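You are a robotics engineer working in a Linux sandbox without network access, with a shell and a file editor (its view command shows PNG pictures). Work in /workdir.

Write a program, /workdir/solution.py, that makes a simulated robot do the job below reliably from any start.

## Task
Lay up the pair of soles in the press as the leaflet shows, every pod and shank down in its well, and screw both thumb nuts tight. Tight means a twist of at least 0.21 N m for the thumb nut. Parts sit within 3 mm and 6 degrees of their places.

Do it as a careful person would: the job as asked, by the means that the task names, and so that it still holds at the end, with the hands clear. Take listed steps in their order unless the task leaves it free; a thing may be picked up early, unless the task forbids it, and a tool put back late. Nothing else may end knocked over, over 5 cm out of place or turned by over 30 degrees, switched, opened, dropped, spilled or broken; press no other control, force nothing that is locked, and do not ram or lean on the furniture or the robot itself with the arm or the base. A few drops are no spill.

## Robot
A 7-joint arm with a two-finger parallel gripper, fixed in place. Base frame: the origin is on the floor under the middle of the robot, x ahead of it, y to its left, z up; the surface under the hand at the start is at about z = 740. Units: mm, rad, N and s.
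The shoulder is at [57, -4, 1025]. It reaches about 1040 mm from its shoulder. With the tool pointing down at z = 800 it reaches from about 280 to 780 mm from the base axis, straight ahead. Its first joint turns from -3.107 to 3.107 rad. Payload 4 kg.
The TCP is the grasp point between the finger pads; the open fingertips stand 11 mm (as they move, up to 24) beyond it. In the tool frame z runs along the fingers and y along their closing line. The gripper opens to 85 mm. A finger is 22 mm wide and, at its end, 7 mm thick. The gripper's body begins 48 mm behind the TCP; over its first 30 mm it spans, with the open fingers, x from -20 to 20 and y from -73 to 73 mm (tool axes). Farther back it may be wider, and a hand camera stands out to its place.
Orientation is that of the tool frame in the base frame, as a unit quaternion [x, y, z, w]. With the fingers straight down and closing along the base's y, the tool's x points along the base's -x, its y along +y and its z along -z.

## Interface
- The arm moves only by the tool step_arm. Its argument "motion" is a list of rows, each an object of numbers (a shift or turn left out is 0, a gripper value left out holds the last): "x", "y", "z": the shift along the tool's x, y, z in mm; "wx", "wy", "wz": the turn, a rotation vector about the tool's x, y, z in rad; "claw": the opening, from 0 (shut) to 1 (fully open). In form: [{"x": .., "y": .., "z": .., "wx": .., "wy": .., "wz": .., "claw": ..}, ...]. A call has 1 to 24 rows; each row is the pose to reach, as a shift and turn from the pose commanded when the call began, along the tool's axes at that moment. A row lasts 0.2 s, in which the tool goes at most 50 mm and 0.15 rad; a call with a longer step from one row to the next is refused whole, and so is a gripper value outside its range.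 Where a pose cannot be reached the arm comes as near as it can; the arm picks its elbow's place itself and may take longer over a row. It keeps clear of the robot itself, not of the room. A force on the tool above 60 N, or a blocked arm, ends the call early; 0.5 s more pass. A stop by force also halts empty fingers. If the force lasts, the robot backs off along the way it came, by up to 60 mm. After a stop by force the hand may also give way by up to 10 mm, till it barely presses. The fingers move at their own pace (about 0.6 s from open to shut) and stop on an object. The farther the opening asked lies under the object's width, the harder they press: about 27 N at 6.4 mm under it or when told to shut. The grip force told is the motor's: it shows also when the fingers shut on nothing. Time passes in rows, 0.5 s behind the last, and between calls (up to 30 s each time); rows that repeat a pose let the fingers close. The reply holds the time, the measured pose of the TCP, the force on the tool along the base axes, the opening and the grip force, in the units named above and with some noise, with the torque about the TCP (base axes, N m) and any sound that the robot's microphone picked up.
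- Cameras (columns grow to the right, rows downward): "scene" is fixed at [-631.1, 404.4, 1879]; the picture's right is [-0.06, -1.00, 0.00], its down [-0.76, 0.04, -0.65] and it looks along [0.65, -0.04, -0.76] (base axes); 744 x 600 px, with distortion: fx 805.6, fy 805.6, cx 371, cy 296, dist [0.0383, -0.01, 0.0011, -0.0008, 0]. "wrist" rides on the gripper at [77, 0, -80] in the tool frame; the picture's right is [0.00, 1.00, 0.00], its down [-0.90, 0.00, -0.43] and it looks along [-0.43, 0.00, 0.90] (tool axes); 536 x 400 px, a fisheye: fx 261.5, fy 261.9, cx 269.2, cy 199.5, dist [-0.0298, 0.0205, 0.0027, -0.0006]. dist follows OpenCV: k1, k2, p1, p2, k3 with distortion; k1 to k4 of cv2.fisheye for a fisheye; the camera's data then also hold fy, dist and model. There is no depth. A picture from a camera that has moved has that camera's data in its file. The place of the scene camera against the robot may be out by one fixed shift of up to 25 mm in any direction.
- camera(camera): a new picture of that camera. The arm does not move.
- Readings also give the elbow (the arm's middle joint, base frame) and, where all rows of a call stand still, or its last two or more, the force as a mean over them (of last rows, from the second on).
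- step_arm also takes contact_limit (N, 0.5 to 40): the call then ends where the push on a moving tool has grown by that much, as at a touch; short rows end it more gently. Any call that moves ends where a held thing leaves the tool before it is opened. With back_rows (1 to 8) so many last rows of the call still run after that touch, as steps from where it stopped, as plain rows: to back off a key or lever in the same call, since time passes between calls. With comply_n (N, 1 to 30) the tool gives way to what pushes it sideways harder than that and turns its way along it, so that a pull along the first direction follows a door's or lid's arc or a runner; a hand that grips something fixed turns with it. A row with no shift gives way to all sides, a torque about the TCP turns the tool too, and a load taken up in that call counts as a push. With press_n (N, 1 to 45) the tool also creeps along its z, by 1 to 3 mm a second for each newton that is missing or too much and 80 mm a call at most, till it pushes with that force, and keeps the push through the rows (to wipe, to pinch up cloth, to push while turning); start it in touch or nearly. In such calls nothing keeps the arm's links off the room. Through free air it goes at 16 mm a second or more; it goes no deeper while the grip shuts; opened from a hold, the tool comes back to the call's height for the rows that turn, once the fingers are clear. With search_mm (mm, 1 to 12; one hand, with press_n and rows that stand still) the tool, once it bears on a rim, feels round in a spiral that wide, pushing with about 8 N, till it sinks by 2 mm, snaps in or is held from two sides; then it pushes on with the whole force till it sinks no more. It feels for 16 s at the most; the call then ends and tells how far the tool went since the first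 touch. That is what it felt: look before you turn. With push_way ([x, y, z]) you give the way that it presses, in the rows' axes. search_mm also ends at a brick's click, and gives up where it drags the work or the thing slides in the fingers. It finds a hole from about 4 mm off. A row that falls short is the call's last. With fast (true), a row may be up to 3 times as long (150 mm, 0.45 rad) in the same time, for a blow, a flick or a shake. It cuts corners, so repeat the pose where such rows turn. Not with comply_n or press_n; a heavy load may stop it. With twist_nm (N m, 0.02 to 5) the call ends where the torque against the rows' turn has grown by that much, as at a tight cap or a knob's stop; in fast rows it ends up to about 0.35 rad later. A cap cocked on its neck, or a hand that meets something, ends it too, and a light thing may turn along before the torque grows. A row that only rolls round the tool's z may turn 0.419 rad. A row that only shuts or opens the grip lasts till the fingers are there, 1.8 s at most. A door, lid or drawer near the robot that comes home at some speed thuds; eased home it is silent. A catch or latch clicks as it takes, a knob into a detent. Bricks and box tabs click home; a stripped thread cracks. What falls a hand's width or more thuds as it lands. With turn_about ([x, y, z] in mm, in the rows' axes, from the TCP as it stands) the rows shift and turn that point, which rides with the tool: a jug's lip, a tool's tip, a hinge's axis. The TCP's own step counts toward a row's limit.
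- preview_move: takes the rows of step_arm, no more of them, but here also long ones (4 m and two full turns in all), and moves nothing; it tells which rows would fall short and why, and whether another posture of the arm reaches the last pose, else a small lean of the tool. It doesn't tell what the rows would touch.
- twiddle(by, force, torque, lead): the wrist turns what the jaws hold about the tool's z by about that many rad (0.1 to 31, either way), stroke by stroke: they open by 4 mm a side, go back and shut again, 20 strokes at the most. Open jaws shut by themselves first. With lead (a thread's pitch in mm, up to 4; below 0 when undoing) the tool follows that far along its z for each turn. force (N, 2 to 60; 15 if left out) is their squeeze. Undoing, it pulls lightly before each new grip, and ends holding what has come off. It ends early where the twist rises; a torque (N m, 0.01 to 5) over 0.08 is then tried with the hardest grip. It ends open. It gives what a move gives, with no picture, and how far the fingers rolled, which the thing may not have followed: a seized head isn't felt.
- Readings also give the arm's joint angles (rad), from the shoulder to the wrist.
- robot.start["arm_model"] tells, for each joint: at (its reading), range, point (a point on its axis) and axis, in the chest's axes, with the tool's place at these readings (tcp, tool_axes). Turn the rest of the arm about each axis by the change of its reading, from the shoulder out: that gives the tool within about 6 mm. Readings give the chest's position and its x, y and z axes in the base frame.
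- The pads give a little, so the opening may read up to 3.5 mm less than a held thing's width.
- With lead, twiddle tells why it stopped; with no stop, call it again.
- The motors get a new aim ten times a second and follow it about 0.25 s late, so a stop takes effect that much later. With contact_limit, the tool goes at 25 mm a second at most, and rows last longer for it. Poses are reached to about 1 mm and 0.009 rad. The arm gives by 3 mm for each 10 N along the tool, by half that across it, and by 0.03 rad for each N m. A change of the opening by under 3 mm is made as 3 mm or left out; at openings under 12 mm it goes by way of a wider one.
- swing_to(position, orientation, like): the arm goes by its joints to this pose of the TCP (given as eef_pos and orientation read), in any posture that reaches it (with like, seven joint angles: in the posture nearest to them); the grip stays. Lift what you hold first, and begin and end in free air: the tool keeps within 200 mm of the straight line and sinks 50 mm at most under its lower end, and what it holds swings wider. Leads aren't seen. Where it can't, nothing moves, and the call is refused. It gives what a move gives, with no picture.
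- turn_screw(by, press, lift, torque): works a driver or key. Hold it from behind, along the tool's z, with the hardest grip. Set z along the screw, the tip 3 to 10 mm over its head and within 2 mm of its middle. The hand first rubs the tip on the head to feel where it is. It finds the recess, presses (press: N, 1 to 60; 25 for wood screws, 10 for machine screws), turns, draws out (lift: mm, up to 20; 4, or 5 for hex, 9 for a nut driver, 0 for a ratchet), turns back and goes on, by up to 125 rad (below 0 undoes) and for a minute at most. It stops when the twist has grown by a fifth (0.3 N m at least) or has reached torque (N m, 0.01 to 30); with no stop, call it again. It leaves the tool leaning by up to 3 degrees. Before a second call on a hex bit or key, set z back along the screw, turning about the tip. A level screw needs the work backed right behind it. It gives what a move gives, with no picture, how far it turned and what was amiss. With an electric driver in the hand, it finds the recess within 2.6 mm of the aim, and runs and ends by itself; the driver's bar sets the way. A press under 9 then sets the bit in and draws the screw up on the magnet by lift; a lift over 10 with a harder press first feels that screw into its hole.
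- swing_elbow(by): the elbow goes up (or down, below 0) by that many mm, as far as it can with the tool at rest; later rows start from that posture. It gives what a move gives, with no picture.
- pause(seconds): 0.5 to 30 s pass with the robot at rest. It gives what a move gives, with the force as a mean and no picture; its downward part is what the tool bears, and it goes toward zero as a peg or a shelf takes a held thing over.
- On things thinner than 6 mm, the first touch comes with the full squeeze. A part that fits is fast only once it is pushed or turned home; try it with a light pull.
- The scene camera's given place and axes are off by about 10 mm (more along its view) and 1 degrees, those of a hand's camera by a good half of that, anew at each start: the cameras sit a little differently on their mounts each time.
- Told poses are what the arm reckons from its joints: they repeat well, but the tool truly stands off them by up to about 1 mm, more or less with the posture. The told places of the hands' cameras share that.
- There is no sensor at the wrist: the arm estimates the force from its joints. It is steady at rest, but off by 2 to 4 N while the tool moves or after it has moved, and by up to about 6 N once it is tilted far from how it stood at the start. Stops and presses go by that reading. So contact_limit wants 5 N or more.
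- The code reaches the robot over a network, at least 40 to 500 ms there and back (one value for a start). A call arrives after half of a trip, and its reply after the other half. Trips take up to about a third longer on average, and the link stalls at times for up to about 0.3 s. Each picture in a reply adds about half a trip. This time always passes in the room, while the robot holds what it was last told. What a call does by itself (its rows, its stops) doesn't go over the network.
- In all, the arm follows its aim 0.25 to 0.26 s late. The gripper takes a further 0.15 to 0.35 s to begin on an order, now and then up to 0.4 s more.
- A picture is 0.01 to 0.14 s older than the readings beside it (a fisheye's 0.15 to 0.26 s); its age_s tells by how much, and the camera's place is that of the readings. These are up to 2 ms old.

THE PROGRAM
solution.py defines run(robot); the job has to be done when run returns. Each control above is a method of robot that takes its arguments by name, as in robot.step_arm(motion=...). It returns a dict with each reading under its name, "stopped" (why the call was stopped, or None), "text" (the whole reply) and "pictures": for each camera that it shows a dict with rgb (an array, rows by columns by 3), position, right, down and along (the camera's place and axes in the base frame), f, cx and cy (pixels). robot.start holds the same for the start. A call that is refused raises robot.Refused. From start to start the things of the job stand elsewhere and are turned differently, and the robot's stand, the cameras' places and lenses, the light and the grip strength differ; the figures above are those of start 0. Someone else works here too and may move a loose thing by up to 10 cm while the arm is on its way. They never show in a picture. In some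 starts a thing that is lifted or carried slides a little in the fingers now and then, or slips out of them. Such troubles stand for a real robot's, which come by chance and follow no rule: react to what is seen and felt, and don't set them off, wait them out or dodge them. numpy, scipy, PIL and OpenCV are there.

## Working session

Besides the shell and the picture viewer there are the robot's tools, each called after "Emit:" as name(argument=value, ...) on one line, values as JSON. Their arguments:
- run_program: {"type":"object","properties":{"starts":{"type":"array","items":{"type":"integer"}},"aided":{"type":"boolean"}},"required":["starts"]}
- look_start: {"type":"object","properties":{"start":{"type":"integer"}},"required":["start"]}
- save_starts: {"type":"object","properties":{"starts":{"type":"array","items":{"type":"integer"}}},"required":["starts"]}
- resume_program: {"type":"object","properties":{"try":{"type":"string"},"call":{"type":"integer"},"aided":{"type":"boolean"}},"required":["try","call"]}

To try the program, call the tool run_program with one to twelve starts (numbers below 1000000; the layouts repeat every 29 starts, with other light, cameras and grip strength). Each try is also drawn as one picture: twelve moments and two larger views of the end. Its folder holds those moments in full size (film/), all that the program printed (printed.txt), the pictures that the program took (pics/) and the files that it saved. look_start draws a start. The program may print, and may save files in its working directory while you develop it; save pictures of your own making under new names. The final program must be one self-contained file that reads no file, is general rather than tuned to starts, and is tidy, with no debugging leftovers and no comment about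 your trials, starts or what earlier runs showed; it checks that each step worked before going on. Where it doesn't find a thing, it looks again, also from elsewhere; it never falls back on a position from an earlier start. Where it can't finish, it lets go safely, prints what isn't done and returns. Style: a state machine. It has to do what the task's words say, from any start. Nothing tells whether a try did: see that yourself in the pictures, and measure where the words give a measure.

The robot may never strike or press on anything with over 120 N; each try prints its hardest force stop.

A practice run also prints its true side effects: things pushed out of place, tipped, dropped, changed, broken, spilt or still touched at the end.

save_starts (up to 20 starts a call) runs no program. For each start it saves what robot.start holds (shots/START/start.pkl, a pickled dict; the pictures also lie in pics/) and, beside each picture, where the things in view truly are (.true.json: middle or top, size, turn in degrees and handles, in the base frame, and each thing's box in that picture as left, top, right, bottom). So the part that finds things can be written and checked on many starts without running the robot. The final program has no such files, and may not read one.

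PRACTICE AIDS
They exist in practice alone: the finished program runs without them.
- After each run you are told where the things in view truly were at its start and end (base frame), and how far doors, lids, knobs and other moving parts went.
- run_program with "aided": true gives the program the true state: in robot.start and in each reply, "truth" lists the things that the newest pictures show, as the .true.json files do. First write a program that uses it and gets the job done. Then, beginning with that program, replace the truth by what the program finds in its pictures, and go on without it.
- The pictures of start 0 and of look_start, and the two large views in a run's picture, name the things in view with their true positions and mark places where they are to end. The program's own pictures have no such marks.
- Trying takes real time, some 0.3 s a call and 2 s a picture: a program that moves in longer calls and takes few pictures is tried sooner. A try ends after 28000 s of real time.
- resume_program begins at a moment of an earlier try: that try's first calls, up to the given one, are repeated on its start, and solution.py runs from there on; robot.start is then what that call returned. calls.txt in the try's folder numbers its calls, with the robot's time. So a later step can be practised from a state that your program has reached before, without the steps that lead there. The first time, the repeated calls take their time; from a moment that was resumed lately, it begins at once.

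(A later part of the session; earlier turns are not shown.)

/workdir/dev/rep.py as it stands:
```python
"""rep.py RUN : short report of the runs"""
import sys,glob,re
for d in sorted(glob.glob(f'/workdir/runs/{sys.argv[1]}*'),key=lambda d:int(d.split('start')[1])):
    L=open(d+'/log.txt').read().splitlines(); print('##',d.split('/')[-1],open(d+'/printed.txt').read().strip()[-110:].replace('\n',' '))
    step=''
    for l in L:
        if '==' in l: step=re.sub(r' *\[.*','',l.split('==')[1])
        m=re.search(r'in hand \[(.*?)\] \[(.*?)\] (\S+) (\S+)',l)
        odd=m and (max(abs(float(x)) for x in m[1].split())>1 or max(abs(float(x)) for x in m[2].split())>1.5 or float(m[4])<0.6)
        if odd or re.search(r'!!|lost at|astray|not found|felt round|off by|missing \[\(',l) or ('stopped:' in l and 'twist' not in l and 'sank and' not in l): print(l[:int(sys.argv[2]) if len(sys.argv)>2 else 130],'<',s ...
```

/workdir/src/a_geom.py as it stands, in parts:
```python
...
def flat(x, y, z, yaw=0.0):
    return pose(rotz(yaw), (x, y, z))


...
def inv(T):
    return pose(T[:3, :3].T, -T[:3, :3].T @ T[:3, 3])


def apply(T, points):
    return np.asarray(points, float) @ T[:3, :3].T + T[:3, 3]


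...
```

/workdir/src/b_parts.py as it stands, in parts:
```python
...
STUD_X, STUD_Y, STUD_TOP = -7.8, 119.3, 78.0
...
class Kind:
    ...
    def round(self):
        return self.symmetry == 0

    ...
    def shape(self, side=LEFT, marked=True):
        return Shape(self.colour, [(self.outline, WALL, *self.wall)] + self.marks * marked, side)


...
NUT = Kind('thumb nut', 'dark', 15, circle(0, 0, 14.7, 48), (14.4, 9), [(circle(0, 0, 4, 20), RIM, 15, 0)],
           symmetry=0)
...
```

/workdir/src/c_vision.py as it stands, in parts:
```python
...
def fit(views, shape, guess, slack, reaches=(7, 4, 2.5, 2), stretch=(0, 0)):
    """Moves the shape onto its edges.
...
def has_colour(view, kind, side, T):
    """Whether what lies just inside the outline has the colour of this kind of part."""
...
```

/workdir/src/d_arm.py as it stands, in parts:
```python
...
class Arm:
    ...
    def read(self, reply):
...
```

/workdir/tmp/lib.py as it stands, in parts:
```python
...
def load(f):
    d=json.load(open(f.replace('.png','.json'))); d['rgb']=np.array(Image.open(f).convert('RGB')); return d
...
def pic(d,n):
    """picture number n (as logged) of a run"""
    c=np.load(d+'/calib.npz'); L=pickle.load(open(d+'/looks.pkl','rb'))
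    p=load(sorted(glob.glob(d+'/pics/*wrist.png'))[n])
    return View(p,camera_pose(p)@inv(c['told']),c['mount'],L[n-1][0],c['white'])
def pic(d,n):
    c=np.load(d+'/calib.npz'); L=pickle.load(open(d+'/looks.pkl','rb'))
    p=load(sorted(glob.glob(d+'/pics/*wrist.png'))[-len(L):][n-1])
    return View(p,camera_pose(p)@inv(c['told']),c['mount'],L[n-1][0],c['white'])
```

```bash
cd /workdir; cat src/f_job.py
```

```text
# ---------------------------------------------------------------- the job

PATIENCE = 9
SNUG, TIGHT = 0.06, 0.35
STATIONS = [[(-60, -340), (-240, -340), (-250, 0), (-240, 340), (-60, 340)],
            [(-170, 500), (-200, 170), (-200, -170), (-170, -500)],
            [(40, -480), (20, -220), (20, 220), (40, 480)]]


class Job:
    """The state machine: each state is a method that returns the next one, or raises a Setback."""

    def __init__(self, robot):
        self.robot = robot
        self.arm = Arm(robot)
        self.told_mount = inv(self.arm.T) @ camera_pose(robot.start['pictures']['wrist'])
        self.mount = self.told_mount
        self.white = np.ones(3)
        self.press = self.leaflet = self.table = None
        self.todo = leaflet_steps()
        self.loose, self.placed, self.setbacks = [], [], []
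        self.part = self.grip = self.held = self.stretch = self.turn = None
        self.attempts = 0
        self.nut_holds, self.slack_nuts = {}, [LEFT, RIGHT]

    def work(self, state=None):
        state = state or self.find_press
        while state:
            snapshot(self, state)  #DEV
            try:
                state = state()
            except (Setback, self.robot.Refused) as setback:
                log('!! setback in', state.__name__, str(setback)[:150])  #DEV
                self.setbacks.append(str(setback))
                state = self.recover if len(self.setbacks) < PATIENCE else self.give_up

    # seeing

    def look(self, balance=False):
        picture = self.robot.camera(camera='wrist')['pictures']['wrist']
        if balance:
            self.white = table_colour(picture)
        view = View(picture, camera_pose(picture) @ inv(self.told_mount), self.mount, self.arm.gap, self.white)
        LOOKS.append((self.arm.gap, view.tool))  #DEV
        return view

    def off_limits(self, T):
        """Whether no part can lie on the table there: under the press or the leaflet, or far out of reach."""
        x, y, _ = apply(inv(self.leaflet), T[:3, 3])
        under_press = (np.abs(apply(inv(self.press), T[:3, 3])[:2]) < (122, 133)).all()
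        return under_press or (x > 0 and abs(y) < LEAFLET_WIDTH / 2 + 0.3 * x) or polar(T)[0] > 1050

    def wanted(self):
        return [(step.kind, step.side if step.kind.sided else LEFT) for step in self.todo]

    def missing(self):
        wanted, seen = self.wanted(), [(part.kind, part.side) for part in self.loose if not part.missed]
        return [entry for entry in wanted if seen.count(entry) < wanted.count(entry)]

    def note(self, view, span=480):
        """Brings the list of loose parts up to date with a view."""
        wanted = self.wanted()
        for kind, side in dict.fromkeys(wanted):
            known = [part for part in self.loose if (part.kind, part.side) == (kind, side)]
            fits = [found for found in spot(view, kind, side, span) if not self.off_limits(found.T)]
            for part in known:
                distance = np.linalg.norm(part.T[:3, 3] - view.T[:3, 3])
                same = next((found for found in fits if apart(found.T, part.T) < 0.5 * kind.size + 4), None)
                if same:
                    fits.remove(same)
                if same and (part.missed or not part.astray):
                    if distance < part.range + 60 or apart(same.T, part.T) > 6:
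                        part.T, part.range = kind.nearest(same.T, part.T), distance
                    part.missed = False
                elif distance < 330 and view.shows(apply(part.T, 1.2 * body_points(kind, side))).all():
                    part.missed = not confirm(view, part)
                    if part.missed:  #DEV
                        log('   missed', kind.name, self.show(part.T))  #DEV
            for found in fits:
                known.append(Part(kind, side, found.T, np.linalg.norm(found.T[:3, 3] - view.T[:3, 3])))
                self.loose.append(known[-1])
                if self.table:  #DEV
                    log('   new', kind.name, self.show(found.T), found.match)  #DEV
            surplus = len(known) - wanted.count((kind, side))
            for part in [part for part in known if part.missed][:max(surplus, 0)]:
                self.loose.remove(part)

    def show(self, T):  #DEV
        T = inv(self.press) @ T  #DEV
        return np.r_[T[:3, 3], np.degrees(Rotation.from_matrix(T[:3, :3]).as_euler('xyz'))].round(1)  #DEV

    def gauge_hold(self, view):
        """Measures how the part lies in the fingers, where it may have slid; False if it does not show."""
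        kind = self.part.kind
        shape, guess = kind.shape(self.part.side), view.tool @ self.held
        found = fit([view], shape, guess, (3, 1, 0.4, 0.005, 0.03, 0.02 * (not kind.round)), stretch=self.stretch)
        if found.match < 0.8:
            slack = (8, 3, 2, 0.03, 0.1, 0.1 * (not kind.round))
            wider = fit([view], shape, guess, slack, (24, 16, 10, 7, 4, 2.5, 2), self.stretch)
            found = wider if wider.match > found.match + 0.1 else found
        change = step_of(inv(guess) @ found.T)  #DEV
        log('   in hand', change[:3], np.degrees(change[3:]), found.seen, found.match)  #DEV
        if found.match > 0.5:
            self.held = inv(view.tool) @ found.T
        return found.match > 0.5

    # places

    def midsole(self):
        return next(part for part in self.placed if part.kind is MIDSOLE and part.side == self.todo[0].side)

    def place(self):
        """Where the part of the current step is to end."""
        step = self.todo[0]
        if step.kind in INSERTS:
            return self.midsole().T @ inv(flat(0, step.side * SOLE_Y, OUTSOLE.height)) @ step.place
        return self.press @ step.place

    def entry(self):
        """How far above its place the part first meets what guides it."""
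        step = self.todo[0]
        return WELL_DEPTH if step.kind in INSERTS else (PIN_TOP if step.kind.sided else STUD_TOP) - step.place[2, 3]

    def tool_over(self, height):
        """The tool's pose that holds the part so high above its place."""
        return raised(self.place() @ self.turn, height) @ inv(self.held)

    def standing(self):
        """How high above its place the held part is."""
        return (self.arm.T @ self.held)[2, 3] - self.place()[2, 3]

    # moving

    def planner(self, without=None):
        return Planner(self.press, self.leaflet, [part for part in self.loose + self.placed if part is not without])

    def fly(self, T, gap=None):
        stops = self.arm.ends(T)
        if self.leaflet is not None:
            points = np.vstack([hand_points(round(opening)) for opening in (self.arm.gap, gap or self.arm.gap)])
            if self.held is not None:
                points = np.vstack([points, apply(self.held, body_points(self.part.kind, self.part.side))])
            stops = route(Terrain(self.press, self.leaflet, self.loose + self.placed, 14), *stops, points)
        self.arm.follow(sweep(stops), gap)

    def overhead(self, x, y, z=1040, tilt=0.35):
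        """A pose to look down from, over (x, y) in the press frame; it shifts a little after each setback."""
        count = len(self.setbacks)
        x, y = np.add((x, y), 30 * min(count, 1) * rotz(2.4 * count)[:2, 0])
        radius, *rest = polar(self.press @ pose(down(0, tilt), (x, y, z - PLATE)))
        return from_polar(np.clip(radius, 330, 650), *rest)

    def let_go(self):
        self.arm.grip(self.arm.gap + 8)
        self.held = None

    def choose(self, parts):
        """A part and a grip on it: one that suits the press if there is one, else one to bring it nearer with."""
        planner = self.planner()
        parts = sorted(parts, key=lambda part: (not part.astray, apart(part.T, self.place())))
        for part in parts:
            for grip in [] if part.astray else planner.ranked(part.kind, part.side, part.T, final=True):
                return part, grip
            others = self.planner(without=part)
            for grip in planner.ranked(part.kind, part.side, part.T, final=False)[:6]:
                if others.staging(part, grip, inv(grip.T), self.table) is not None:
                    log('   stage with', polar(part.T @ grip.T)[3:], grip.width)  #DEV
                    return part, grip
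        raise Setback('the hand cannot get at it')

    # states: getting to know the bench

    def find_press(self):
        for azimuth in np.radians([22, 50, -5, 80, -35]) + 0.07 * len(self.setbacks):
            self.fly(from_polar(500, azimuth, 1050, 0, 0.35))
            view = self.look(balance=True)
            for _, guess in search(view, PRINT, view.below(PLATE), count=3):
                found = fit([view], PRINT, guess, (20, 20, 15, 0.03, 0.03, 0.1))
                if found.match > 0.78 and found.seen > 0.7:
                    self.press = flat(*found.T[:2, 3], PLATE, yaw_of(found.T))
                    return self.gauge
        raise Setback('the press is not to be seen')

    def gauge(self):
        views, offsets = [], [np.zeros(6)]
        for x, y, z, heading, tilt in ((0, 40, 140, np.pi / 2, 0.1), (-25, 60, 115, 0, 0.2), (-70, 0, 170, 0, 0.3),
                                       (-25, -60, 115, 0, 0.2), (0, -40, 140, -np.pi / 2, 0.1)):
            self.fly(self.press @ pose(down(heading, tilt), (x, y, z)))
            views.append(self.look())
            offsets.append(step_of(inv(self.arm.T) @ views[-1].tool))
        mount, press, miss = calibrate(views, self.mount, self.press)
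        if miss > 0.5:
            raise Setback('the views of the press do not agree')
        self.press = press
        self.mount, self.told_mount = (nudge(np.mean(offsets, axis=0)) @ T for T in (mount, self.told_mount))
        log('press', self.press[:3, 3], np.degrees(yaw_of(self.press)), 'miss', miss, 'told', self.told_mount[:3, 3])  #DEV
        return self.find_leaflet

    def find_leaflet(self):
        for y in (0, -120, 120):
            self.fly(self.overhead(-40, y))
            view = self.look()
            for _, guess in search(view, LEAFLET_FOOT, view.below(TABLE), count=40):
                local = inv(self.press) @ guess
                if 128 < local[0, 3] < 280 and abs(local[1, 3]) < 300 and abs(yaw_of(local)) < 0.45:
                    self.leaflet = guess
                    log('leaflet', self.show(guess))  #DEV
                    np.savez('calib.npz', mount=self.mount, told=self.told_mount, press=self.press, white=self.white, leaflet=guess)  #DEV
                    self.note(view)
                    return self.survey
        raise Setback('the leaflet is not to be seen')

    def survey(self):
        for stations in STATIONS:
            for x, y in stations:
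                self.fly(self.overhead(x, y), STROKE)
                self.note(self.look())
                if self.table and not self.missing():
                    return self.seek
            if not self.missing():
                break
        if not self.table:
            self.table = Table(np.vstack([apply(self.press, at_height(PLATE_OUTLINE[0], 0)),
                                          *(apply(part.T, body_points(part.kind, part.side)) for part in self.loose)]))
        log('missing', [(kind.name, side) for kind, side in self.missing()], len(self.loose))  #DEV
        return self.seek

    # states: fetching a part

    def seek(self):
        if not self.todo:
            return self.tighten
        for _ in range(3):
            parts = [part for part in self.loose if (part.kind, part.side) == self.wanted()[0]]
            if all(part.missed for part in parts):
                self.part = parts[0] if parts else None
                raise Setback('the part is not to be seen')
            part, grip = self.part, self.grip = self.choose([part for part in parts if not part.missed])
            log('==', str(self.todo[0]), self.show(part.T), 'r', polar(part.T)[0])  #DEV
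            before = part.T
            self.fly(part.T @ grip.T @ flat(0, 0, -100), grip.opening)
            self.note(self.look(), 300)
            if (not part.missed and apart(before, part.T) < 15 and abs(yaw_of(inv(before) @ part.T)) < 0.2
                    and self.planner().cost(part.T @ grip.T, grip.opening) < np.inf):
                return self.pick
        raise Setback('the part does not stay where it was seen')

    def pick(self):
        part, grip = self.part, self.grip
        self.arm.line(raised(part.T @ grip.T, 28))
        found = confirm(self.look(), part)
        if not found:
            raise Setback('the part is not under the hand')
        part.T = found.T
        tool = part.T @ grip.T
        if self.arm.feel(tool, 8, step=9) and self.arm.T[2, 3] - tool[2, 3] > 2.5:
            raise Setback('the fingers came down on something')
        self.arm.grip(grip.width - SHUT_BY)
        view = self.look()
        guess = part.T @ flat(0, 0, 0, yaw_of(inv(part.T) @ tool) * part.kind.round)
        slack = (5, 5, 0, 0, 0, 0.1 * (not part.kind.round), 0.02, 0.05)
        found = fit([view], part.kind.shape(part.side), guess, slack, (12, 7, 4, 2.5, 2))
        log('   shut', self.arm.gap, 'moved', step_of(inv(guess) @ found.T)[[0, 1, 5]] * [1, 1, 57.3], found.seen, found.match, found.stretch * 100, 'J', self.arm.joints[[5, 6]])  #DEV
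        if not self.gripping() or (grip.final and found.match < 0.4):
            raise Setback('the fingers did not shut on the part as planned')
        self.held, self.stretch = inv(view.tool) @ (found.T if found.match > 0.4 else guess), found.stretch
        self.loose.remove(part)
        return self.carry if grip.final else self.set_down

    def gripping(self):
        return abs(self.arm.gap - self.grip.width) < 4

    def set_down(self):
        part = self.part
        spot = self.planner().staging(part, self.grip, self.held, self.table)
        if spot is None:
            spot = part.T
        log('   set down at', self.show(spot))  #DEV
        self.fly(raised(spot, 25) @ inv(self.held))
        self.gauge_hold(self.look())
        self.arm.feel(raised(spot, -1.5) @ inv(self.held))
        self.let_go()
        part.T, part.range = spot, np.inf
        self.loose.append(part)
        self.arm.rise(35)
        return self.seek

    # states: putting it into the press

    def carry(self):
        kind, planner = self.part.kind, self.planner()
        turns = kind.turns()
        seated = raised(self.place(), WELL_DEPTH - 2 if kind in INSERTS else 1)
        costs = [planner.cost(seated @ turn @ inv(self.held), self.grip.width + 7) for turn in turns]
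        self.turn, self.attempts = turns[int(np.argmin(costs))], 0
        log('   goal cost', min(costs), np.degrees(yaw_of(self.turn)))  #DEV
        if min(costs) == np.inf:
            raise Setback('the part lies badly in the fingers')
        self.fly(self.tool_over(self.entry() + 14))
        return self.align

    def align(self):
        part = self.part
        view = self.look()
        if not self.gauge_hold(view) and self.attempts:
            raise Setback('the part does not show in the fingers')
        if lean_of(self.grip.T @ self.held) > 0.12:
            raise Setback('the part has tipped in the fingers')
        if part.kind in INSERTS:
            view.hide(apply(view.tool @ self.held, [(x, y, z) for x, y in part.kind.outline[0] for z in (0, 10)]))
            base = self.midsole()
            found = fit([view], MIDSOLE.shape(base.side), base.T, (2, 2, 0, 0, 0, 0.02), (4, 2.5, 2))
            log('   midsole', self.show(base.T)[[0, 1, 5]], self.show(found.T)[[0, 1, 5]], found.seen, found.match)  #DEV
            if found.match > 0.5:
                base.T = found.T
        self.arm.line(self.tool_over(self.entry() + 4))
        return self.seat

    def seat(self):
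        kind = self.part.kind
        enough = WELL_DEPTH - 1.2 if kind in INSERTS else THREAD + 3 if kind is NUT else 2.5
        self.attempts += 1
        self.arm.feel(self.tool_over(THREAD - 2 if kind is NUT else -2))
        log('   seat', self.standing(), step_of(inv(self.place() @ self.turn) @ self.arm.T @ self.held) * [1, 1, 1, 57.3, 57.3, 57.3], self.arm.force)  #DEV
        if self.standing() > enough and (kind is NUT or self.attempts > 1):
            self.arm.feel_round(3)
            log('   felt round', step_of(inv(self.place() @ self.turn) @ self.arm.T @ self.held) * [1, 1, 1, 57.3, 57.3, 57.3])  #DEV
        if not self.gripping():
            raise Setback('the part left the fingers')
        if self.standing() > enough:
            self.arm.rise(self.entry() + 14 - self.standing())
            if self.attempts > 2:
                raise Setback('the part does not go in')
            return self.align
        if kind is NUT:
            return self.run_down
        self.release()
        return self.tamp if kind in INSERTS else self.check

    def release(self):
        """Lets go in the press; until it is checked, the part counts as a loose one that lies there."""
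        self.let_go()
        self.part.T = self.place() @ self.turn
        self.loose.append(self.part)

    def tamp(self):
        """Presses a pod or shank down with the shut fingers, and feels whether it is flush."""
        flush = raised(self.place(), WELL_DEPTH + tip_reach(0))
        flush[:3, :3] = down(yaw_of(self.arm.aim))
        self.arm.line(raised(self.arm.aim, 14))
        self.arm.line(raised(flush, 12), 0)
        self.arm.feel(raised(flush, -3), step=3)
        log('   tamp', self.arm.T[2, 3] - flush[2, 3])  #DEV
        if self.arm.T[2, 3] > flush[2, 3] + 1.8:
            raise Setback('the part stands proud of its well')
        return self.check

    def check(self):
        part, place = self.part, self.place() @ self.turn
        self.arm.line(raised(self.arm.aim, 60), 45 if part.kind in INSERTS else None)
        shape = part.kind.shape(part.side)
        if part.kind in INSERTS:
            shape.drop[:] = 0
        found = fit([self.look()], shape, place, (3, 3, 0, 0, 0, 0.03 * (not part.kind.round)))
        log('   lies', step_of(inv(place) @ found.T)[[0, 1, 5]] * [1, 1, 57.3], found.seen, found.match)  #DEV
        if found.match < 0.55 or apart(found.T, place) > 2.8:
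            raise Setback('the part does not show in its place')
        part.T = found.T if part.kind.sided else place
        return self.tick_off

    def tick_off(self):
        self.loose.remove(self.part)
        self.placed.append(self.part)
        self.todo.pop(0)
        self.setbacks.clear()
        self.part = None
        if len(self.placed) >= STOP:  #DEV
            return None  #DEV
        return self.seek

    # states: the nuts

    def run_down(self):
        """Screws a nut on until it is just short of the bar, which would otherwise be levered up."""
        side = self.todo[0].side
        self.nut_holds[side] = raised(self.arm.T, -self.standing())
        self.part.T, self.held = self.place(), None
        self.loose.append(self.part)
        left = 2 * np.pi * (THREAD - 0.7) / PITCH
        for _ in range(4):
            turned, _ = self.arm.twiddle(min(left, 20), SNUG)
            left -= turned
            if left < 2:
                self.arm.rise(35)
                self.look()  #DEV
                return self.tick_off
        raise Setback('the nut does not run on its thread')

    def tighten(self):
        """Tightens the nuts by turns, until neither gives any more."""
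        for side, torque in [(RIGHT, SNUG), (LEFT, TIGHT)] + [(RIGHT, TIGHT), (LEFT, TIGHT)] * 3:
            hold = self.nut_holds[side]
            self.fly(raised(hold, 35), 44)
            self.look()  #DEV
            if self.arm.feel(hold, 8, step=9) and self.arm.T[2, 3] > hold[2, 3] + 3:
                raise Setback('the fingers came down on a nut')
            turned, reached = self.arm.twiddle(12, torque)
            self.arm.rise(35)
            if turned > 0.5 or not reached:
                self.slack_nuts = [LEFT, RIGHT]
            if reached and torque == TIGHT and side in self.slack_nuts:
                self.slack_nuts.remove(side)
            if not self.slack_nuts:
                return self.finish
        raise Setback('the nuts do not come tight')

    # states: when something went wrong, and the end

    def recover(self):
        part = self.part
        if self.table is None:
            return self.find_press if self.leaflet is None else self.survey
        if self.held is not None:
            if self.gripping():
                return self.set_down
            part.T, self.held = self.arm.T @ self.held, None
            log('   lost at', self.show(part.T), self.arm.gap)  #DEV
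            part.T = flat(*part.T[:2, 3], TABLE, yaw_of(part.T))
            self.loose.append(part)
        if self.arm.gap > 3:
            self.let_go()
        self.arm.rise(max(TABLE + 190 - self.arm.T[2, 3], 5))
        if part is None:
            return self.survey if self.todo else self.tighten
        part.missed = True
        return self.hunt

    def hunt(self):
        """Looks for a part from three sides round where it was last, be it on the table or on other things."""
        part, views = self.part, []
        x, y, _ = apply(inv(self.press), part.T[:3, 3])
        for dx, dy in ((-50, 0), (-40, 100), (-40, -100)):
            self.fly(self.overhead(x + dx, y + dy, 950, 0.25), STROKE)
            views.append(self.look())
            self.note(views[-1])
            if not part.missed or part not in self.loose:
                return self.seek
        others = [other for other in self.loose + self.placed if other.kind is part.kind and other is not part]
        for found in spot_astray(views, part.kind, part.side, *part.T[:2, 3]):
            if all(np.linalg.norm((found.T - other.T)[:3, 3]) > 8 for other in others):
                log('   astray at', self.show(found.T), found.seen, found.match)  #DEV
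                part.T, part.missed = found.T, False
                return self.seek
        log('   not found')  #DEV
        return self.survey

    def finish(self):
        self.fly(self.overhead(-60, 0))
        self.look()  #DEV
        print('Done: the soles are laid up and both nuts are tight.')

    def give_up(self):
        undone = [str(step) for step in self.todo] + ['tightening the nuts']
        print(f'Stopped, as {self.setbacks[-1]}. Not done: {", ".join(undone)}.')


def run(robot):
    Job(robot).work()
```

```bash
cd /workdir; cat tmp/lib.py; cat snaps.py; ls runs | tail -30; nproc
```

```text
import sys,json,glob,os,pickle,time
import numpy as np
from PIL import Image
np.set_printoptions(precision=3,suppress=True,linewidth=200)
for _f in sorted(glob.glob('/workdir/src/*.py')): exec(compile(open(_f).read(),_f,'exec'))
def load(f):
    d=json.load(open(f.replace('.png','.json'))); d['rgb']=np.array(Image.open(f).convert('RGB')); return d
_a=np.radians(25.46); MT=pose(np.array([[0,1,0],[-np.cos(_a),0,-np.sin(_a)],[-np.sin(_a),0,np.cos(_a)]]).T,[77,0,-80])
def mkview(f,mount=MT,gap=85,white=None):
    d=load(f); return View(d,camera_pose(d)@inv(MT),mount,gap,table_colour(d) if white is None else white)
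def save(ims,cols,f='/workdir/tmp/a.png'):
    h=max(i.shape[0] for i in ims); w=max(i.shape[1] for i in ims); rows=(len(ims)+cols-1)//cols
    W=np.zeros((h*rows,w*cols,3),np.uint8)
    for k,i in enumerate(ims): W[(k//cols)*h:(k//cols)*h+i.shape[0],(k%cols)*w:(k%cols)*w+i.shape[1]]=i
    Image.fromarray(W).save(f)
def draw(v,items,scale=2,box=None,mask=True):
    im=np.clip(255*(v.rgb/255)**0.7,0,255).astype(np.uint8)
    if mask: im[v.clear==0]=im[v.clear==0]*0.7+np.array([40,0,40])
    im=cv2.resize(im,None,fx=scale,fy=scale,interpolation=cv2.INTER_CUBIC)
    for shape,T in items:
        e=trace(v,shape,T,2); u=v.pixels(apply(T,e.points))
        for p,o,s,d in zip(u,e.found,e.seen,e.shift):
            if s: cv2.circle(im,tuple(((p+0.5)*scale-0.5).round().astype(int)),1,(0,255,255) if o and abs(d)<1 else (255,0,255),-1)
    if box is not None: im=im[int(box[1]*scale):int(box[3]*scale),int(box[0]*scale):int(box[2]*scale)]
    return im
def ortho(v,Tf,xr,yr,z,res):
    X,Y=np.meshgrid(np.arange(xr[0],xr[1],res),np.arange(yr[1],yr[0],-res))
    return np.clip(255*(np.maximum(sample(v.rgb,v.pixels(apply(Tf,np.stack([X,Y,np.full_like(X,z)],-1))),cv2.INTER_CUBIC),0)/255)**.7,0,255).astype(np.uint8)
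def crop(v,P,half,n=300,gam=0.6):
    c=apply(inv(v.T),P); z=c/np.linalg.norm(c); up=v.T[:3,:3].T@[0,0,1.]
    x=np.cross(z,up); x/=np.linalg.norm(x); y=np.cross(z,x)
    a,b=np.meshgrid(np.linspace(-half,half,n),np.linspace(-half,half,n))
    im=sample(v.rgb,v.lens.project(c+a[...,None]*x+b[...,None]*y),cv2.INTER_CUBIC)
    return np.clip(255*(np.maximum(im,0)/255.)**gam,0,255).astype(np.uint8)
def truth(n):
    out={}
    for f in sorted(glob.glob(f'/workdir/shots/{n%29}/pics/*.true.json')):
        for t in json.load(open(f))['things']: out[(t['name'],round(t['centre'][0]),round(t['centre'][1]))]=t
    return list(out.values())
def xyy(T): return np.r_[T[:3,3],np.degrees(yaw_of(T))].round(1)
def runviews(d):
    c=np.load(d+'/calib.npz'); vs=[]
    for f in sorted(glob.glob(d+'/pics/*wrist.png'))[1:]:
        p=load(f); v=View(p,camera_pose(p)@inv(c['told']),c['mount'],85,c['white']); v.f=f; vs.append(v)
    return c,vs
KINDS_=[OUTSOLE,MIDSOLE,BOARD,SHANK,HEEL_POD,BALL_POD,SMALL_POD,BAR,NUT]
def pic(d,n):
    """picture number n (as logged) of a run"""
    c=np.load(d+'/calib.npz'); L=pickle.load(open(d+'/looks.pkl','rb'))
    p=load(sorted(glob.glob(d+'/pics/*wrist.png'))[n])
    return View(p,camera_pose(p)@inv(c['told']),c['mount'],L[n-1][0],c['white'])
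def pic(d,n):
    c=np.load(d+'/calib.npz'); L=pickle.load(open(d+'/looks.pkl','rb'))
    p=load(sorted(glob.glob(d+'/pics/*wrist.png'))[-len(L):][n-1])
    return View(p,camera_pose(p)@inv(c['told']),c['mount'],L[n-1][0],c['white'])
import sys,glob,pickle
S=pickle.load(open(glob.glob(f'/workdir/runs/{sys.argv[1]}*')[0]+'/snaps.pkl','rb'))
print('; '.join(f'{k} {v[0]} {v[1]}' for k,v in S.items() if len(sys.argv)<3 or v[0] in sys.argv[2:]))
005_start0
006_start13
006_start2
006_start21
006_start8
007_start0
007_start1
007_start3
007_start4
008_start0
009_start0
010_start0
011_start0
012_start0
013_start0
014_start1
014_start4
014_start5
015_start4
015_start5
016_start4
016_start5
017_start4
018_start4
019_start4
020_start4
021_start0
021_start1
021_start4
021_start5
2
```

View /workdir/start0/pics/000_scene.png

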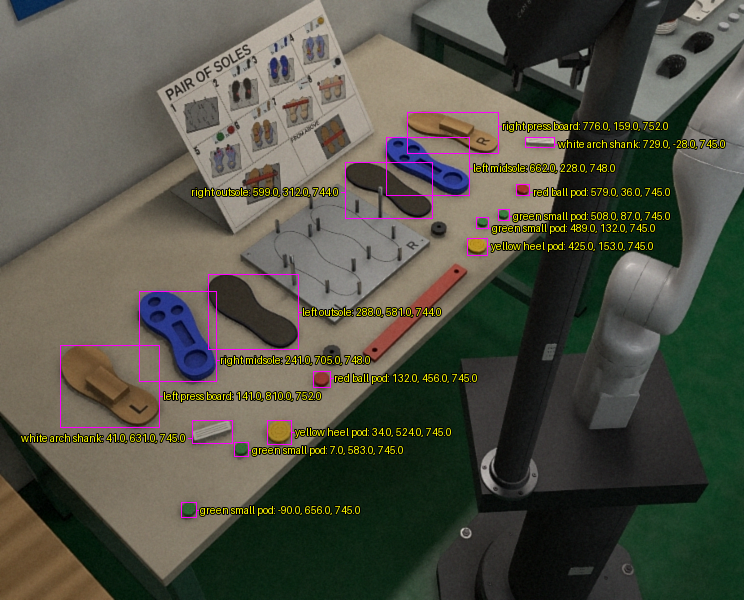

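```bash
cd /workdir; ls runs/021_start4; tail -50 runs/021_start4/log.txt | cut -c1-170; echo; grep -n twiddle runs/021_start1/log.txt | cut -c1-150
```

```text
calib.npz
calls.txt
film
film.png
log.txt
looks.pkl
pics
printed.txt
snaps.pkl
solution.py
 90    stage with [0.33 0.52 0.  ] 68.
 90 == press board (left) [ 41.6 489.7 -12.    0.    0.  158.2] r 831.95
 93    shut 69.9 moved [ 0.11 -0.3  -0.11] 0.79 0.96 [0.78 0.04] J [0.77 0.08]
 93    set down at [-55.6 379.4 -12.    0.    0.  158.4]
 94    in hand [ 0.28 -0.05 -0.04] [0.03 0.16 0.03] 0.79 0.92
 94 == press board (left) [-55.6 379.4 -12.    0.    0.  158.4] r 685.
 97    shut 34. moved [-0.31  0.83 -0.19] 0.62 0.96 [-0.1  -0.85] J [ 1.25 -1.44]
 97    goal cost 1.57 0.
 98    in hand [ 0.14  0.22 -0.14] [-0.01 -0.03  0.02] 0.62 0.97
 98    seat 0.08 [ 0.6   0.75  0.08  0.24 -0.32  0.12] [0.7 1.7 0.7]
 99    lies [ 1.83 -0.75 -0.2 ] 0.8 0.89
 99 !! setback in seek the part is not to be seen
100 == press board (right) [ -35.4 -544.4  -12.     0.     0.  -133.5] r 607.11
103    shut 34. moved [ 0.27  0.32 -0.43] 0.59 0.82 [ 0.14 -0.5 ] J [1.1  1.08]
103    goal cost 2.31 0.
104    in hand [-0.41  0.16 -0.21] [-0.   -0.28  0.17] 0.58 0.99
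104    seat 0.09 [ 1.03  0.59  0.09  0.12 -0.49  0.13] [-0.4  2.4  1.7]
105    lies [ 2.03 -0.33  0.08] 0.84 0.83
105 == bar [-185.4   -1.8  -12.     0.     0.    90. ] r 341.12
108    shut 28.1 moved [-0.15 -0.33 -0.22] 0.59 1. [ 0.42 -0.62] J [0.56 0.2 ]
108    goal cost 0.37 0.
109    in hand [ 0.17 -0.01 -0.02] [-0.   -0.1  -0.05] 0.59 1.
109    seat 5.1 [ 0.61  0.08  5.1  -0.11 -0.3   0.  ] [ 0.2  0.3 -3.7]
110    in hand [ 0.18  0.11 -0.48] [-0.   -2.38 -0.27] 0.65 1.
110    seat 0.24 [ 0.58 -0.14  0.24  0.13 -0.01  0.05] [-1.  -1.6  1.8]
111    lies [ 0.11 -0.07  0.02] 1. 0.86
111 == thumb nut (left) [-198.3 -171.   -12.     0.     0.     0.2] r 296.81
114    shut 29.2 moved [-0.13 -0.71  0.  ] 0.78 0.85 [0.78 0.19] J [ 0.28 -0.44]
114    goal cost 0.01 30.
115    in hand [ 0.02 -0.01  0.02] [-0.02  0.05 -0.  ] 0.78 0.97
115    seat 7.5 [-0.57  0.64  7.5   0.06 -0.06 -0.17] [-2.8 -0.1  3.8]
115    twiddle 20 0.06 15.88 6 None 44.
115    twiddle 18.3 0.06 12.57 5 None 44.
115    twiddle 5.73 0.06 5.72 3 None 44.
116 == thumb nut (right) [-237.7  389.6  -12.     0.     0.     0.2] r 594.51
119    shut 30. moved [ 0.02 -1.08  0.  ] 0.79 0.83 [0.34 1.17] J [ 0.93 -0.21]
119    goal cost 0.02 0.
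120    in hand [-0.04  0.03  0.  ] [-0.   -0.03 -0.  ] 0.79 0.88
120    seat 16.52 [ 0.38  0.12 16.52 -0.16  0.06  0.08] [ 0.2 -0.3  2.1]
120    stopped: stopped in row 2: it sank and bears again, or is held from two sides; the commanded pose is now the measured one force [ 2.1 -1.5  0.5] z 849.6
120    felt round [-0.28  0.5   7.02  0.19  0.17  0.19]
120    twiddle 20 0.06 16.06 6 None 44.8
120    twiddle 18.12 0.06 12.57 5 None 44.8
120    twiddle 5.56 0.06 5.55 3 None 44.8
122    stopped: the twist at the wrist rose to the torque asked for force [ 1.9  0.8 -1.2] z 841.9
122    twiddle 12 0.06 3.02 3 None 44.
123    stopped: the twist at the wrist rose to the torque asked for force [ 0.  -1.  -0.2] z 841.6
123    twiddle 12 0.35 3.98 4 None 44.
124    stopped: the twist at the wrist rose to the torque asked for force [ 1.1 -0.2  0.6] z 842.5
124    twiddle 12 0.35 0.3 2 None 44.

140:108    twiddle 20 0.06 15.88 6 None 44.4
141:108    twiddle 18.3 0.06 12.57 5 None 44.4
142:108    twiddle 5.73 0.06 5.72 5 None 44.4
148:113    twiddle 20 0.06 15.71 6 None 45.2
149:113    twiddle 18.47 0.06 12.57 5 None 45.2
150:113    twiddle 5.91 0.06 5.9 5 None 45.2
152:115    twiddle 12 0.06 3.53 4 None 44.4
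154:116    twiddle 12 0.35 3.68 4 None 44.4
155:117    twiddle 12 0.35 9.29 8 None 44.4
157:118    twiddle 12 0.35 3.98 4 None 44.4
159:119    twiddle 12 0.35 4.1 4 None 44.4
161:120    twiddle 12 0.35 4. 4 None 45.6
163:121    twiddle 12 0.35 10.94 8 None 44.8
164:122    twiddle 12 0.35 8.48 7 None 45.2
167:123    twiddle 12 0.06 0. 2 None 44.8
169:124    twiddle 12 0.35 3.73 4 None 45.2
170:125    twiddle 12 0.35 12.01 6 None 44.4
171:126    twiddle 12 0.35 12.01 7 None 45.6
172:127    twiddle 12 0.35 9.44 8 None 44.8
173:128    twiddle 12 0.35 8.24 8 None 44.4
175:129    twiddle 12 0.35 6.46 5 None 45.2
176:130    twiddle 12 0.35 11.94 8 None 44.4
179:131    twiddle 12 0.06 0. 2 None 44.8
181:132    twiddle 12 0.35 10.42 6 None 45.2
183:133    twiddle 12 0.35 3.32 4 None 44.4
184:134    twiddle 12 0.35 11.54 7 None 44.4
186:135    twiddle 12 0.35 10.26 6 None 45.2
187:136    twiddle 12 0.35 12.01 5 None 44.
188:137    twiddle 12 0.35 12.01 5 None 44.4
189:138    twiddle 12 0.35 12.01 6 None 44.
192:139    twiddle 12 0.06 0.37 2 None 44.4
194:140    twiddle 12 0.35 8.64 8 None 44.8
196:141    twiddle 12 0.35 3.77 4 None 45.2
198:142    twiddle 12 0.35 3.73 4 None 45.2
200:143    twiddle 12 0.35 6.46 5 None 45.2
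202:144    twiddle 12 0.35 3.91 5 None 45.6
204:145    twiddle 12 0.35 3.32 4 None 45.2
206:146    twiddle 12 0.35 6.56 7 None 45.2
209:147    twiddle 12 0.06 0. 2 None 44.4
211:148    twiddle 12 0.35 4.55 7 None 45.2
213:149    twiddle 12 0.35 10.02 6 None 45.2
215:150    twiddle 12 0.35 6.67 6 None 45.2
217:151    twiddle 12 0.35 3.32 4 None 45.2
218:152    twiddle 12 0.35 7.66 8 None 45.6
220:153    twiddle 12 0.35 3.32 4 None 44.4
222:154    twiddle 12 0.35 4.17 4 None 44.8
225:155    twiddle 12 0.06 0.02 2 None 44.8
227:156    twiddle 12 0.35 0.89 2 None 44.8
229:157    twiddle 12 0.35 6.89 5 None 45.2
231:158    twiddle 12 0.35 4.57 5 None 45.6
232:159    twiddle 12 0.35 11.54 6 None 44.8
234:160    twiddle 12 0.35 6.67 8 None 45.2
235:161    twiddle 12 0.35 12.01 7 None 44.4
236:162    twiddle 12 0.35 8.74 7 None 45.6
239:163    twiddle 12 0.06 0. 2 None 44.4
241:164    twiddle 12 0.35 9.7 8 None 45.2
242:165    twiddle 12 0.35 12.01 5 None 44.4
244:166    twiddle 12 0.35 6.46 5 None 45.2
245:167    twiddle 12 0.35 11.13 11 None 44.
247:168    twiddle 12 0.35 6.46 5 None 45.2
249:169    twiddle 12 0.35 6.46 5 None 45.2
251:170    twiddle 12 0.35 3.32 4 None 45.2
254:171    twiddle 12 0.06 0. 2 None 44.8
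256:172    twiddle 12 0.35 6.46 7 None 45.2
257:173    twiddle 12 0.35 12.01 5 None 44.4
258:174    twiddle 12 0.35 12.01 7 None 44.4
260:175    twiddle 12 0.35 3.32 4 None 45.2
261:176    twiddle 12 0.35 9.6 8 None 44.
263:177    twiddle 12 0.35 10.59 6 None 45.2
264:178    twiddle 12 0.35 11.54 6 None 44.4
267:179    twiddle 12 0.06 0. 2 None 44.4
269:180    twiddle 12 0.35 5.24 4 None 44.
271:181    twiddle 12 0.35 3.68 4 None 44.8
273:182    twiddle 12 0.35 1.68 2 None 43.5
274:183    twiddle 12 0.35 12.01 7 None 44.4
276:184    twiddle 12 0.35 9.86 6 None 44.
278:185    twiddle 12 0.35 6.46 5 None 45.2
279:186    twiddle 12 0.35 12.01 7 None 44.
```

```bash
cd /workdir; cat runs/021_start4/printed.txt; tail -14 runs/021_start4/calls.txt | cut -c1-260; grep -n -B1 -A1 "twiddle" runs/021_start1/calls.txt | sed -n 20,50p | cut -c1-220; sed -n 150,165p runs/021_start1/log.txt | cut -c1-200
```

```text
Done: the soles are laid up and both nuts are tight.
391 1093.0 s step_arm
392 1098.7 s step_arm
393 1099.8 s step_arm
394 1100.1 s camera
395 1102.5 s step_arm
396 1131.1 s twiddle
397 1132.8 s step_arm
398 1135.8 s step_arm
399 1136.1 s camera
400 1138.5 s step_arm
401 1151.2 s twiddle
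402 1152.9 s step_arm
403 1155.8 s step_arm
404 1156.0 s camera
--
372-372 1181.7 s step_arm
373:373 1252.8 s twiddle
374-374 1254.7 s step_arm
--
377-377 1261.0 s step_arm
378:378 1292.0 s twiddle
379-379 1294.0 s step_arm
--
382-382 1300.3 s step_arm
383:383 1332.0 s twiddle
384-384 1333.9 s step_arm
--
387-387 1341.3 s step_arm
388:388 1372.4 s twiddle
389-389 1374.3 s step_arm
--
392-392 1380.6 s step_arm
393:393 1453.1 s twiddle
394-394 1455.0 s step_arm
--
397-397 1463.4 s step_arm
398:398 1527.7 s twiddle
399-399 1529.6 s step_arm
--
404-404 1540.6 s step_arm
405:405 1552.3 s twiddle
406-406 1554.2 s step_arm
--
409-409 1560.5 s step_arm
410:410 1590.8 s twiddle
113    twiddle 5.91 0.06 5.9 5 None 45.2
115    stopped: the twist at the wrist rose to the torque asked for force [-1.3  1.1 -2.9] z 841.1
115    twiddle 12 0.06 3.53 4 None 44.4
116    stopped: the twist at the wrist rose to the torque asked for force [ 1.  -1.1  0.1] z 842.2
116    twiddle 12 0.35 3.68 4 None 44.4
117    twiddle 12 0.35 9.29 8 None 44.4
118    stopped: the twist at the wrist rose to the torque asked for force [-2.6  1.8 -0.6] z 842.2
118    twiddle 12 0.35 3.98 4 None 44.4
119    stopped: the twist at the wrist rose to the torque asked for force [-3.3  0.1 -0.3] z 842.8
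119    twiddle 12 0.35 4.1 4 None 44.4
120    stopped: the twist at the wrist rose to the torque asked for force [ 0.3 -2.4 -2.7] z 841.8
120    twiddle 12 0.35 4. 4 None 45.6
121    stopped: the twist at the wrist rose to the torque asked for force [-1.1  0.6 -1.2] z 842.0
121    twiddle 12 0.35 10.94 8 None 44.8
122    twiddle 12 0.35 8.48 7 None 45.2
122 !! setback in tighten the nuts do not come tight
```

```bash
cd /workdir; for s in 0 1 5; do echo "#### $s"; python dev/rep.py 021_start$s 170 2>/dev/null | grep -v "tighten\|twiddle" | head -40; done
```

```text
#### 0
 26    in hand [-2.52 -1.   -1.26] [-0.04  3.62 -1.55] 0.77 0.98 <  midsole (left)
 76    in hand [1.29 0.02 1.47] [-0.01  3.42 -0.  ] 0.82 0.9 <  green small pod (left)
 77 !! setback in check the part does not show in its place <  green small pod (left)
 83    in hand [-0.15 -0.05 -0.02] [-0.   -0.32  0.  ] 0.85 0.56 <  green small pod (left)
 84    in hand [-0.09 -0.14  0.  ] [0.   0.03 0.  ] 0.85 0.48 <  green small pod (left)
 84 !! setback in align the part does not show in the fingers <  green small pod (left)
 89    in hand [-0.08  0.16  0.02] [-0.   0.2  0. ] 0.85 0.58 <  green small pod (left)
 90    in hand [-0.09 -0.14 -0.02] [ 0.   -0.14 -0.  ] 0.85 0.58 <  green small pod (left)
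 90    felt round [-4.75 -7.09  9.96 -0.3  -0.44 -0.08] <  green small pod (left)
 90    off by [-2.43 -3.02  6.92  0.   -0.01 -0.  ] 01, -0.14] <  green small pod (left)
 90 !! setback in seat the arm fell short <  green small pod (left)
 96    felt round [-2.21 -0.42  9.95  0.17 -1.26  0.61] <  green small pod (left)
 97    in hand [-0.11 -0.3   0.01] [ 0.01 -0.04  0.  ] 0.83 0.45 <  green small pod (left)
 97 !! setback in align the part does not show in the fingers <  green small pod (left)
102    in hand [6.69 0.48 1.04] [ 0.08 -3.37 -0.  ] 0.87 0.68 <  green small pod (left)
103    in hand [-0.12 -0.13  0.  ] [ 0.01 -0.04 -0.  ] 0.87 0.48 <  green small pod (left)
103 !! setback in align the part does not show in the fingers <  green small pod (left)
104    in hand [-6.14 -0.49 -0.08] [-0.31  2.13 -0.  ] 0.82 1. <  green small pod (left)
108    in hand [-0.15  0.07 -0.02] [ 0.   -0.19  0.  ] 0.85 0.52 <  green small pod (left)
109    in hand [ 0.26 -0.16 -0.  ] [0.01 0.11 0.  ] 0.83 0.49 <  green small pod (left)
109 !! setback in align the part does not show in the fingers <  green small pod (left)
113    stopped: stopped in row 9: the held thing left the tool; the commanded pose is now the measured one force [ 0.7  0.6 -2. ] z 824.5 <  green small pod (left)
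113    off by [-110.7  -458.87    3.41   -0.01   -0.     -0.7 ]  <  green small pod (left)
113    stopped: stopped in row 9: the held thing left the tool; the commanded pose is now the measured one force [ 0.7  0.6 -2. ] z 824.5 <  green small pod (left)
113 !! setback in carry stopped in row 9: the held thing left the tool; the commanded pose is now the measured one <  green small pod (left)
113    lost at [-134.2  467.1   44.    -0.3   -0.    54. ] 13.5 <  green small pod (left)
119    in hand [ 0.07  0.   -0.01] [ 0.   -0.23 -0.  ] 0.83 0.56 <  green small pod (left)
119    felt round [ -5.5  -11.18   9.69   0.    -0.22   0.14] <  green small pod (left)
119    off by [-0.39 -0.87  7.12  0.   -0.01 -0.  ] 4, -0.12] <  green small pod (left)
119 !! setback in seat the arm fell short <  green small pod (left)
125    felt round [-1.63  2.28  9.46  0.29 -0.67  1.64] <  green small pod (left)
125    off by [-3.62  1.62  6.11 -0.   -0.01  0.  ] 1, -0.02] <  green small pod (left)
125 !! setback in seat the arm fell short <  green small pod (left)
#### 1
 19 !! setback in pick the part is not under the hand <  outsole (right)
 79    in hand [ 1.35 -0.03  1.29] [-0.02  4.04  0.  ] 0.83 0.95 <  green small pod (left)
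 84    in hand [ 0.93 -0.51  0.82] [-0.05  3.64 -0.  ] 0.83 0.83 <  green small pod (right)
#### 5
 70    in hand [-0.34 -0.3   0.01] [ 0.   -0.13  0.  ] 0.82 0.42 <  green small pod (left)
 71    in hand [ 0.46 -1.14 -0.03] [ 0.02 -0.34 -0.  ] 0.83 0.91 <  green small pod (left)
 81    in hand [1.02 0.03 1.17] [-0.    4.34 -0.  ] 0.83 0.77 <  green small pod (left)
 90    in hand [ 0.13  0.01 -0.  ] [ 0.   -0.53 -0.  ] 0.85 0.57 <  green small pod (right)
114    felt round [-0.29 -0.31  6.96  0.2  -1.6  -0.49] <  thumb nut (left)
116 !! setback in seek the part is not to be seen <  thumb nut (right)
119 !! setback in seek the part is not to be seen <  thumb nut (right)
121 !! setback in seek the part is not to be seen <  thumb nut (right)
124    astray at [-248.6 -177.6  -11.2    5.7    8.6    0.4] 0.85 0.89 <  thumb nut (right)
125 !! setback in seek the part is not to be seen <  thumb nut (right)
129 !! setback in seek the part is not to be seen <  thumb nut (right)
133 !! setback in seek the part is not to be seen <  thumb nut (right)
136 !! setback in seek the part is not to be seen <  thumb nut (right)
138 !! setback in seek the part is not to be seen <  thumb nut (right)
141    not found <  thumb nut (right)
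144 !! setback in seek the part is not to be seen <  thumb nut (right)
```

```bash
cd /workdir; python - <<'E'
import json,glob
for f in sorted(glob.glob('shots/0/pics/*.true.json')):
    d=json.load(open(f)); print(f,d.keys()); print([t['name'] for t in d['things']])
E
cat > tmp/t_nut.py <<'E'
exec(open('/workdir/tmp/lib.py').read())
for d,ns in (('runs/021_start4',[116,121,122,123,124]),('runs/021_start1',[109,114,115,116,117]),('runs/021_start5',[115])):
    c=np.load(d+'/calib.npz')
    for n in ns:
        v=pic(d,n)
        side=1 if apply(inv(c['press']),v.tool[:3,3])[1]>0 else -1
        place=c['press']@flat(STUD_X,side*STUD_Y,60)
        f=fit([v],NUT.shape(),place,(1,1,4,0,0,0))
        g=fit([v],NUT.shape(),place,(3,3,0,0,0,0))
        print(d,n,side,apply(inv(place),f.T[:3,3]).round(1),round(f.seen,2),round(f.match,2),apply(inv(place),g.T[:3,3]).round(1),round(g.match,2),has_colour(v,NUT,1,f.T))
E
python tmp/t_nut.py
```

```text
shots/0/pics/000_scene.true.json dict_keys(['time_s', 'things'])
['left outsole', 'left midsole', 'left press board', 'yellow heel pod', 'red ball pod', 'green small pod', 'green small pod', 'white arch shank', 'right outsole', 'right midsole', 'right press board', 'yellow heel pod', 'red ball pod', 'green small pod', 'green small pod', 'white arch shank']
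shots/0/pics/000_wrist.true.json dict_keys(['time_s', 'things'])
['left outsole', 'left midsole', 'left press board', 'yellow heel pod', 'red ball pod', 'green small pod', 'green small pod', 'white arch shank', 'right outsole', 'right midsole', 'right press board', 'yellow heel pod', 'red ball pod', 'green small pod', 'green small pod', 'white arch shank']
runs/021_start4 116 1 [-1.  -0.3 -0.4] 1.0 0.67 [-1.3 -0.6  0. ] 0.75 True
runs/021_start4 121 -1 [-0.8  0.1 -0. ] 1.0 0.75 [-0.9  0.   0. ] 0.77 True
runs/021_start4 122 -1 [-0.  -0.   0.9] 1.0 0.69 [-0.7  0.1  0. ] 0.67 True
runs/021_start4 123 1 [0.1 0.2 2.4] 1.0 0.56 [-1.1 -0.7  0. ] 0.48 True
runs/021_start4 124 -1 [0.3 0.1 0.6] 1.0 0.73 [-0.1  0.2  0. ] 0.67 True
runs/021_start1 109 1 [ 0.2 -0.1  1.7] 1.0 0.56 [-0.8 -0.9  0. ] 0.5 True
runs/021_start1 114 -1 [0.4 0.4 1.2] 1.0 0.73 [-0.4  0.4  0. ] 0.67 True
runs/021_start1 115 -1 [0.5 0.3 1.7] 1.0 0.71 [-0.5  0.5  0. ] 0.65 True
runs/021_start1 116 1 [ 0.2 -0.3  2.1] 1.0 0.62 [-0.8 -0.7  0. ] 0.5 True
runs/021_start1 117 -1 [0.4 0.2 1.1] 1.0 0.69 [-0.2  0.4  0. ] 0.67 True
runs/021_start5 115 1 [-0.1 -0.7  1.2] 1.0 0.94 [ 0.5 -0.2  0. ] 0.77 True
```

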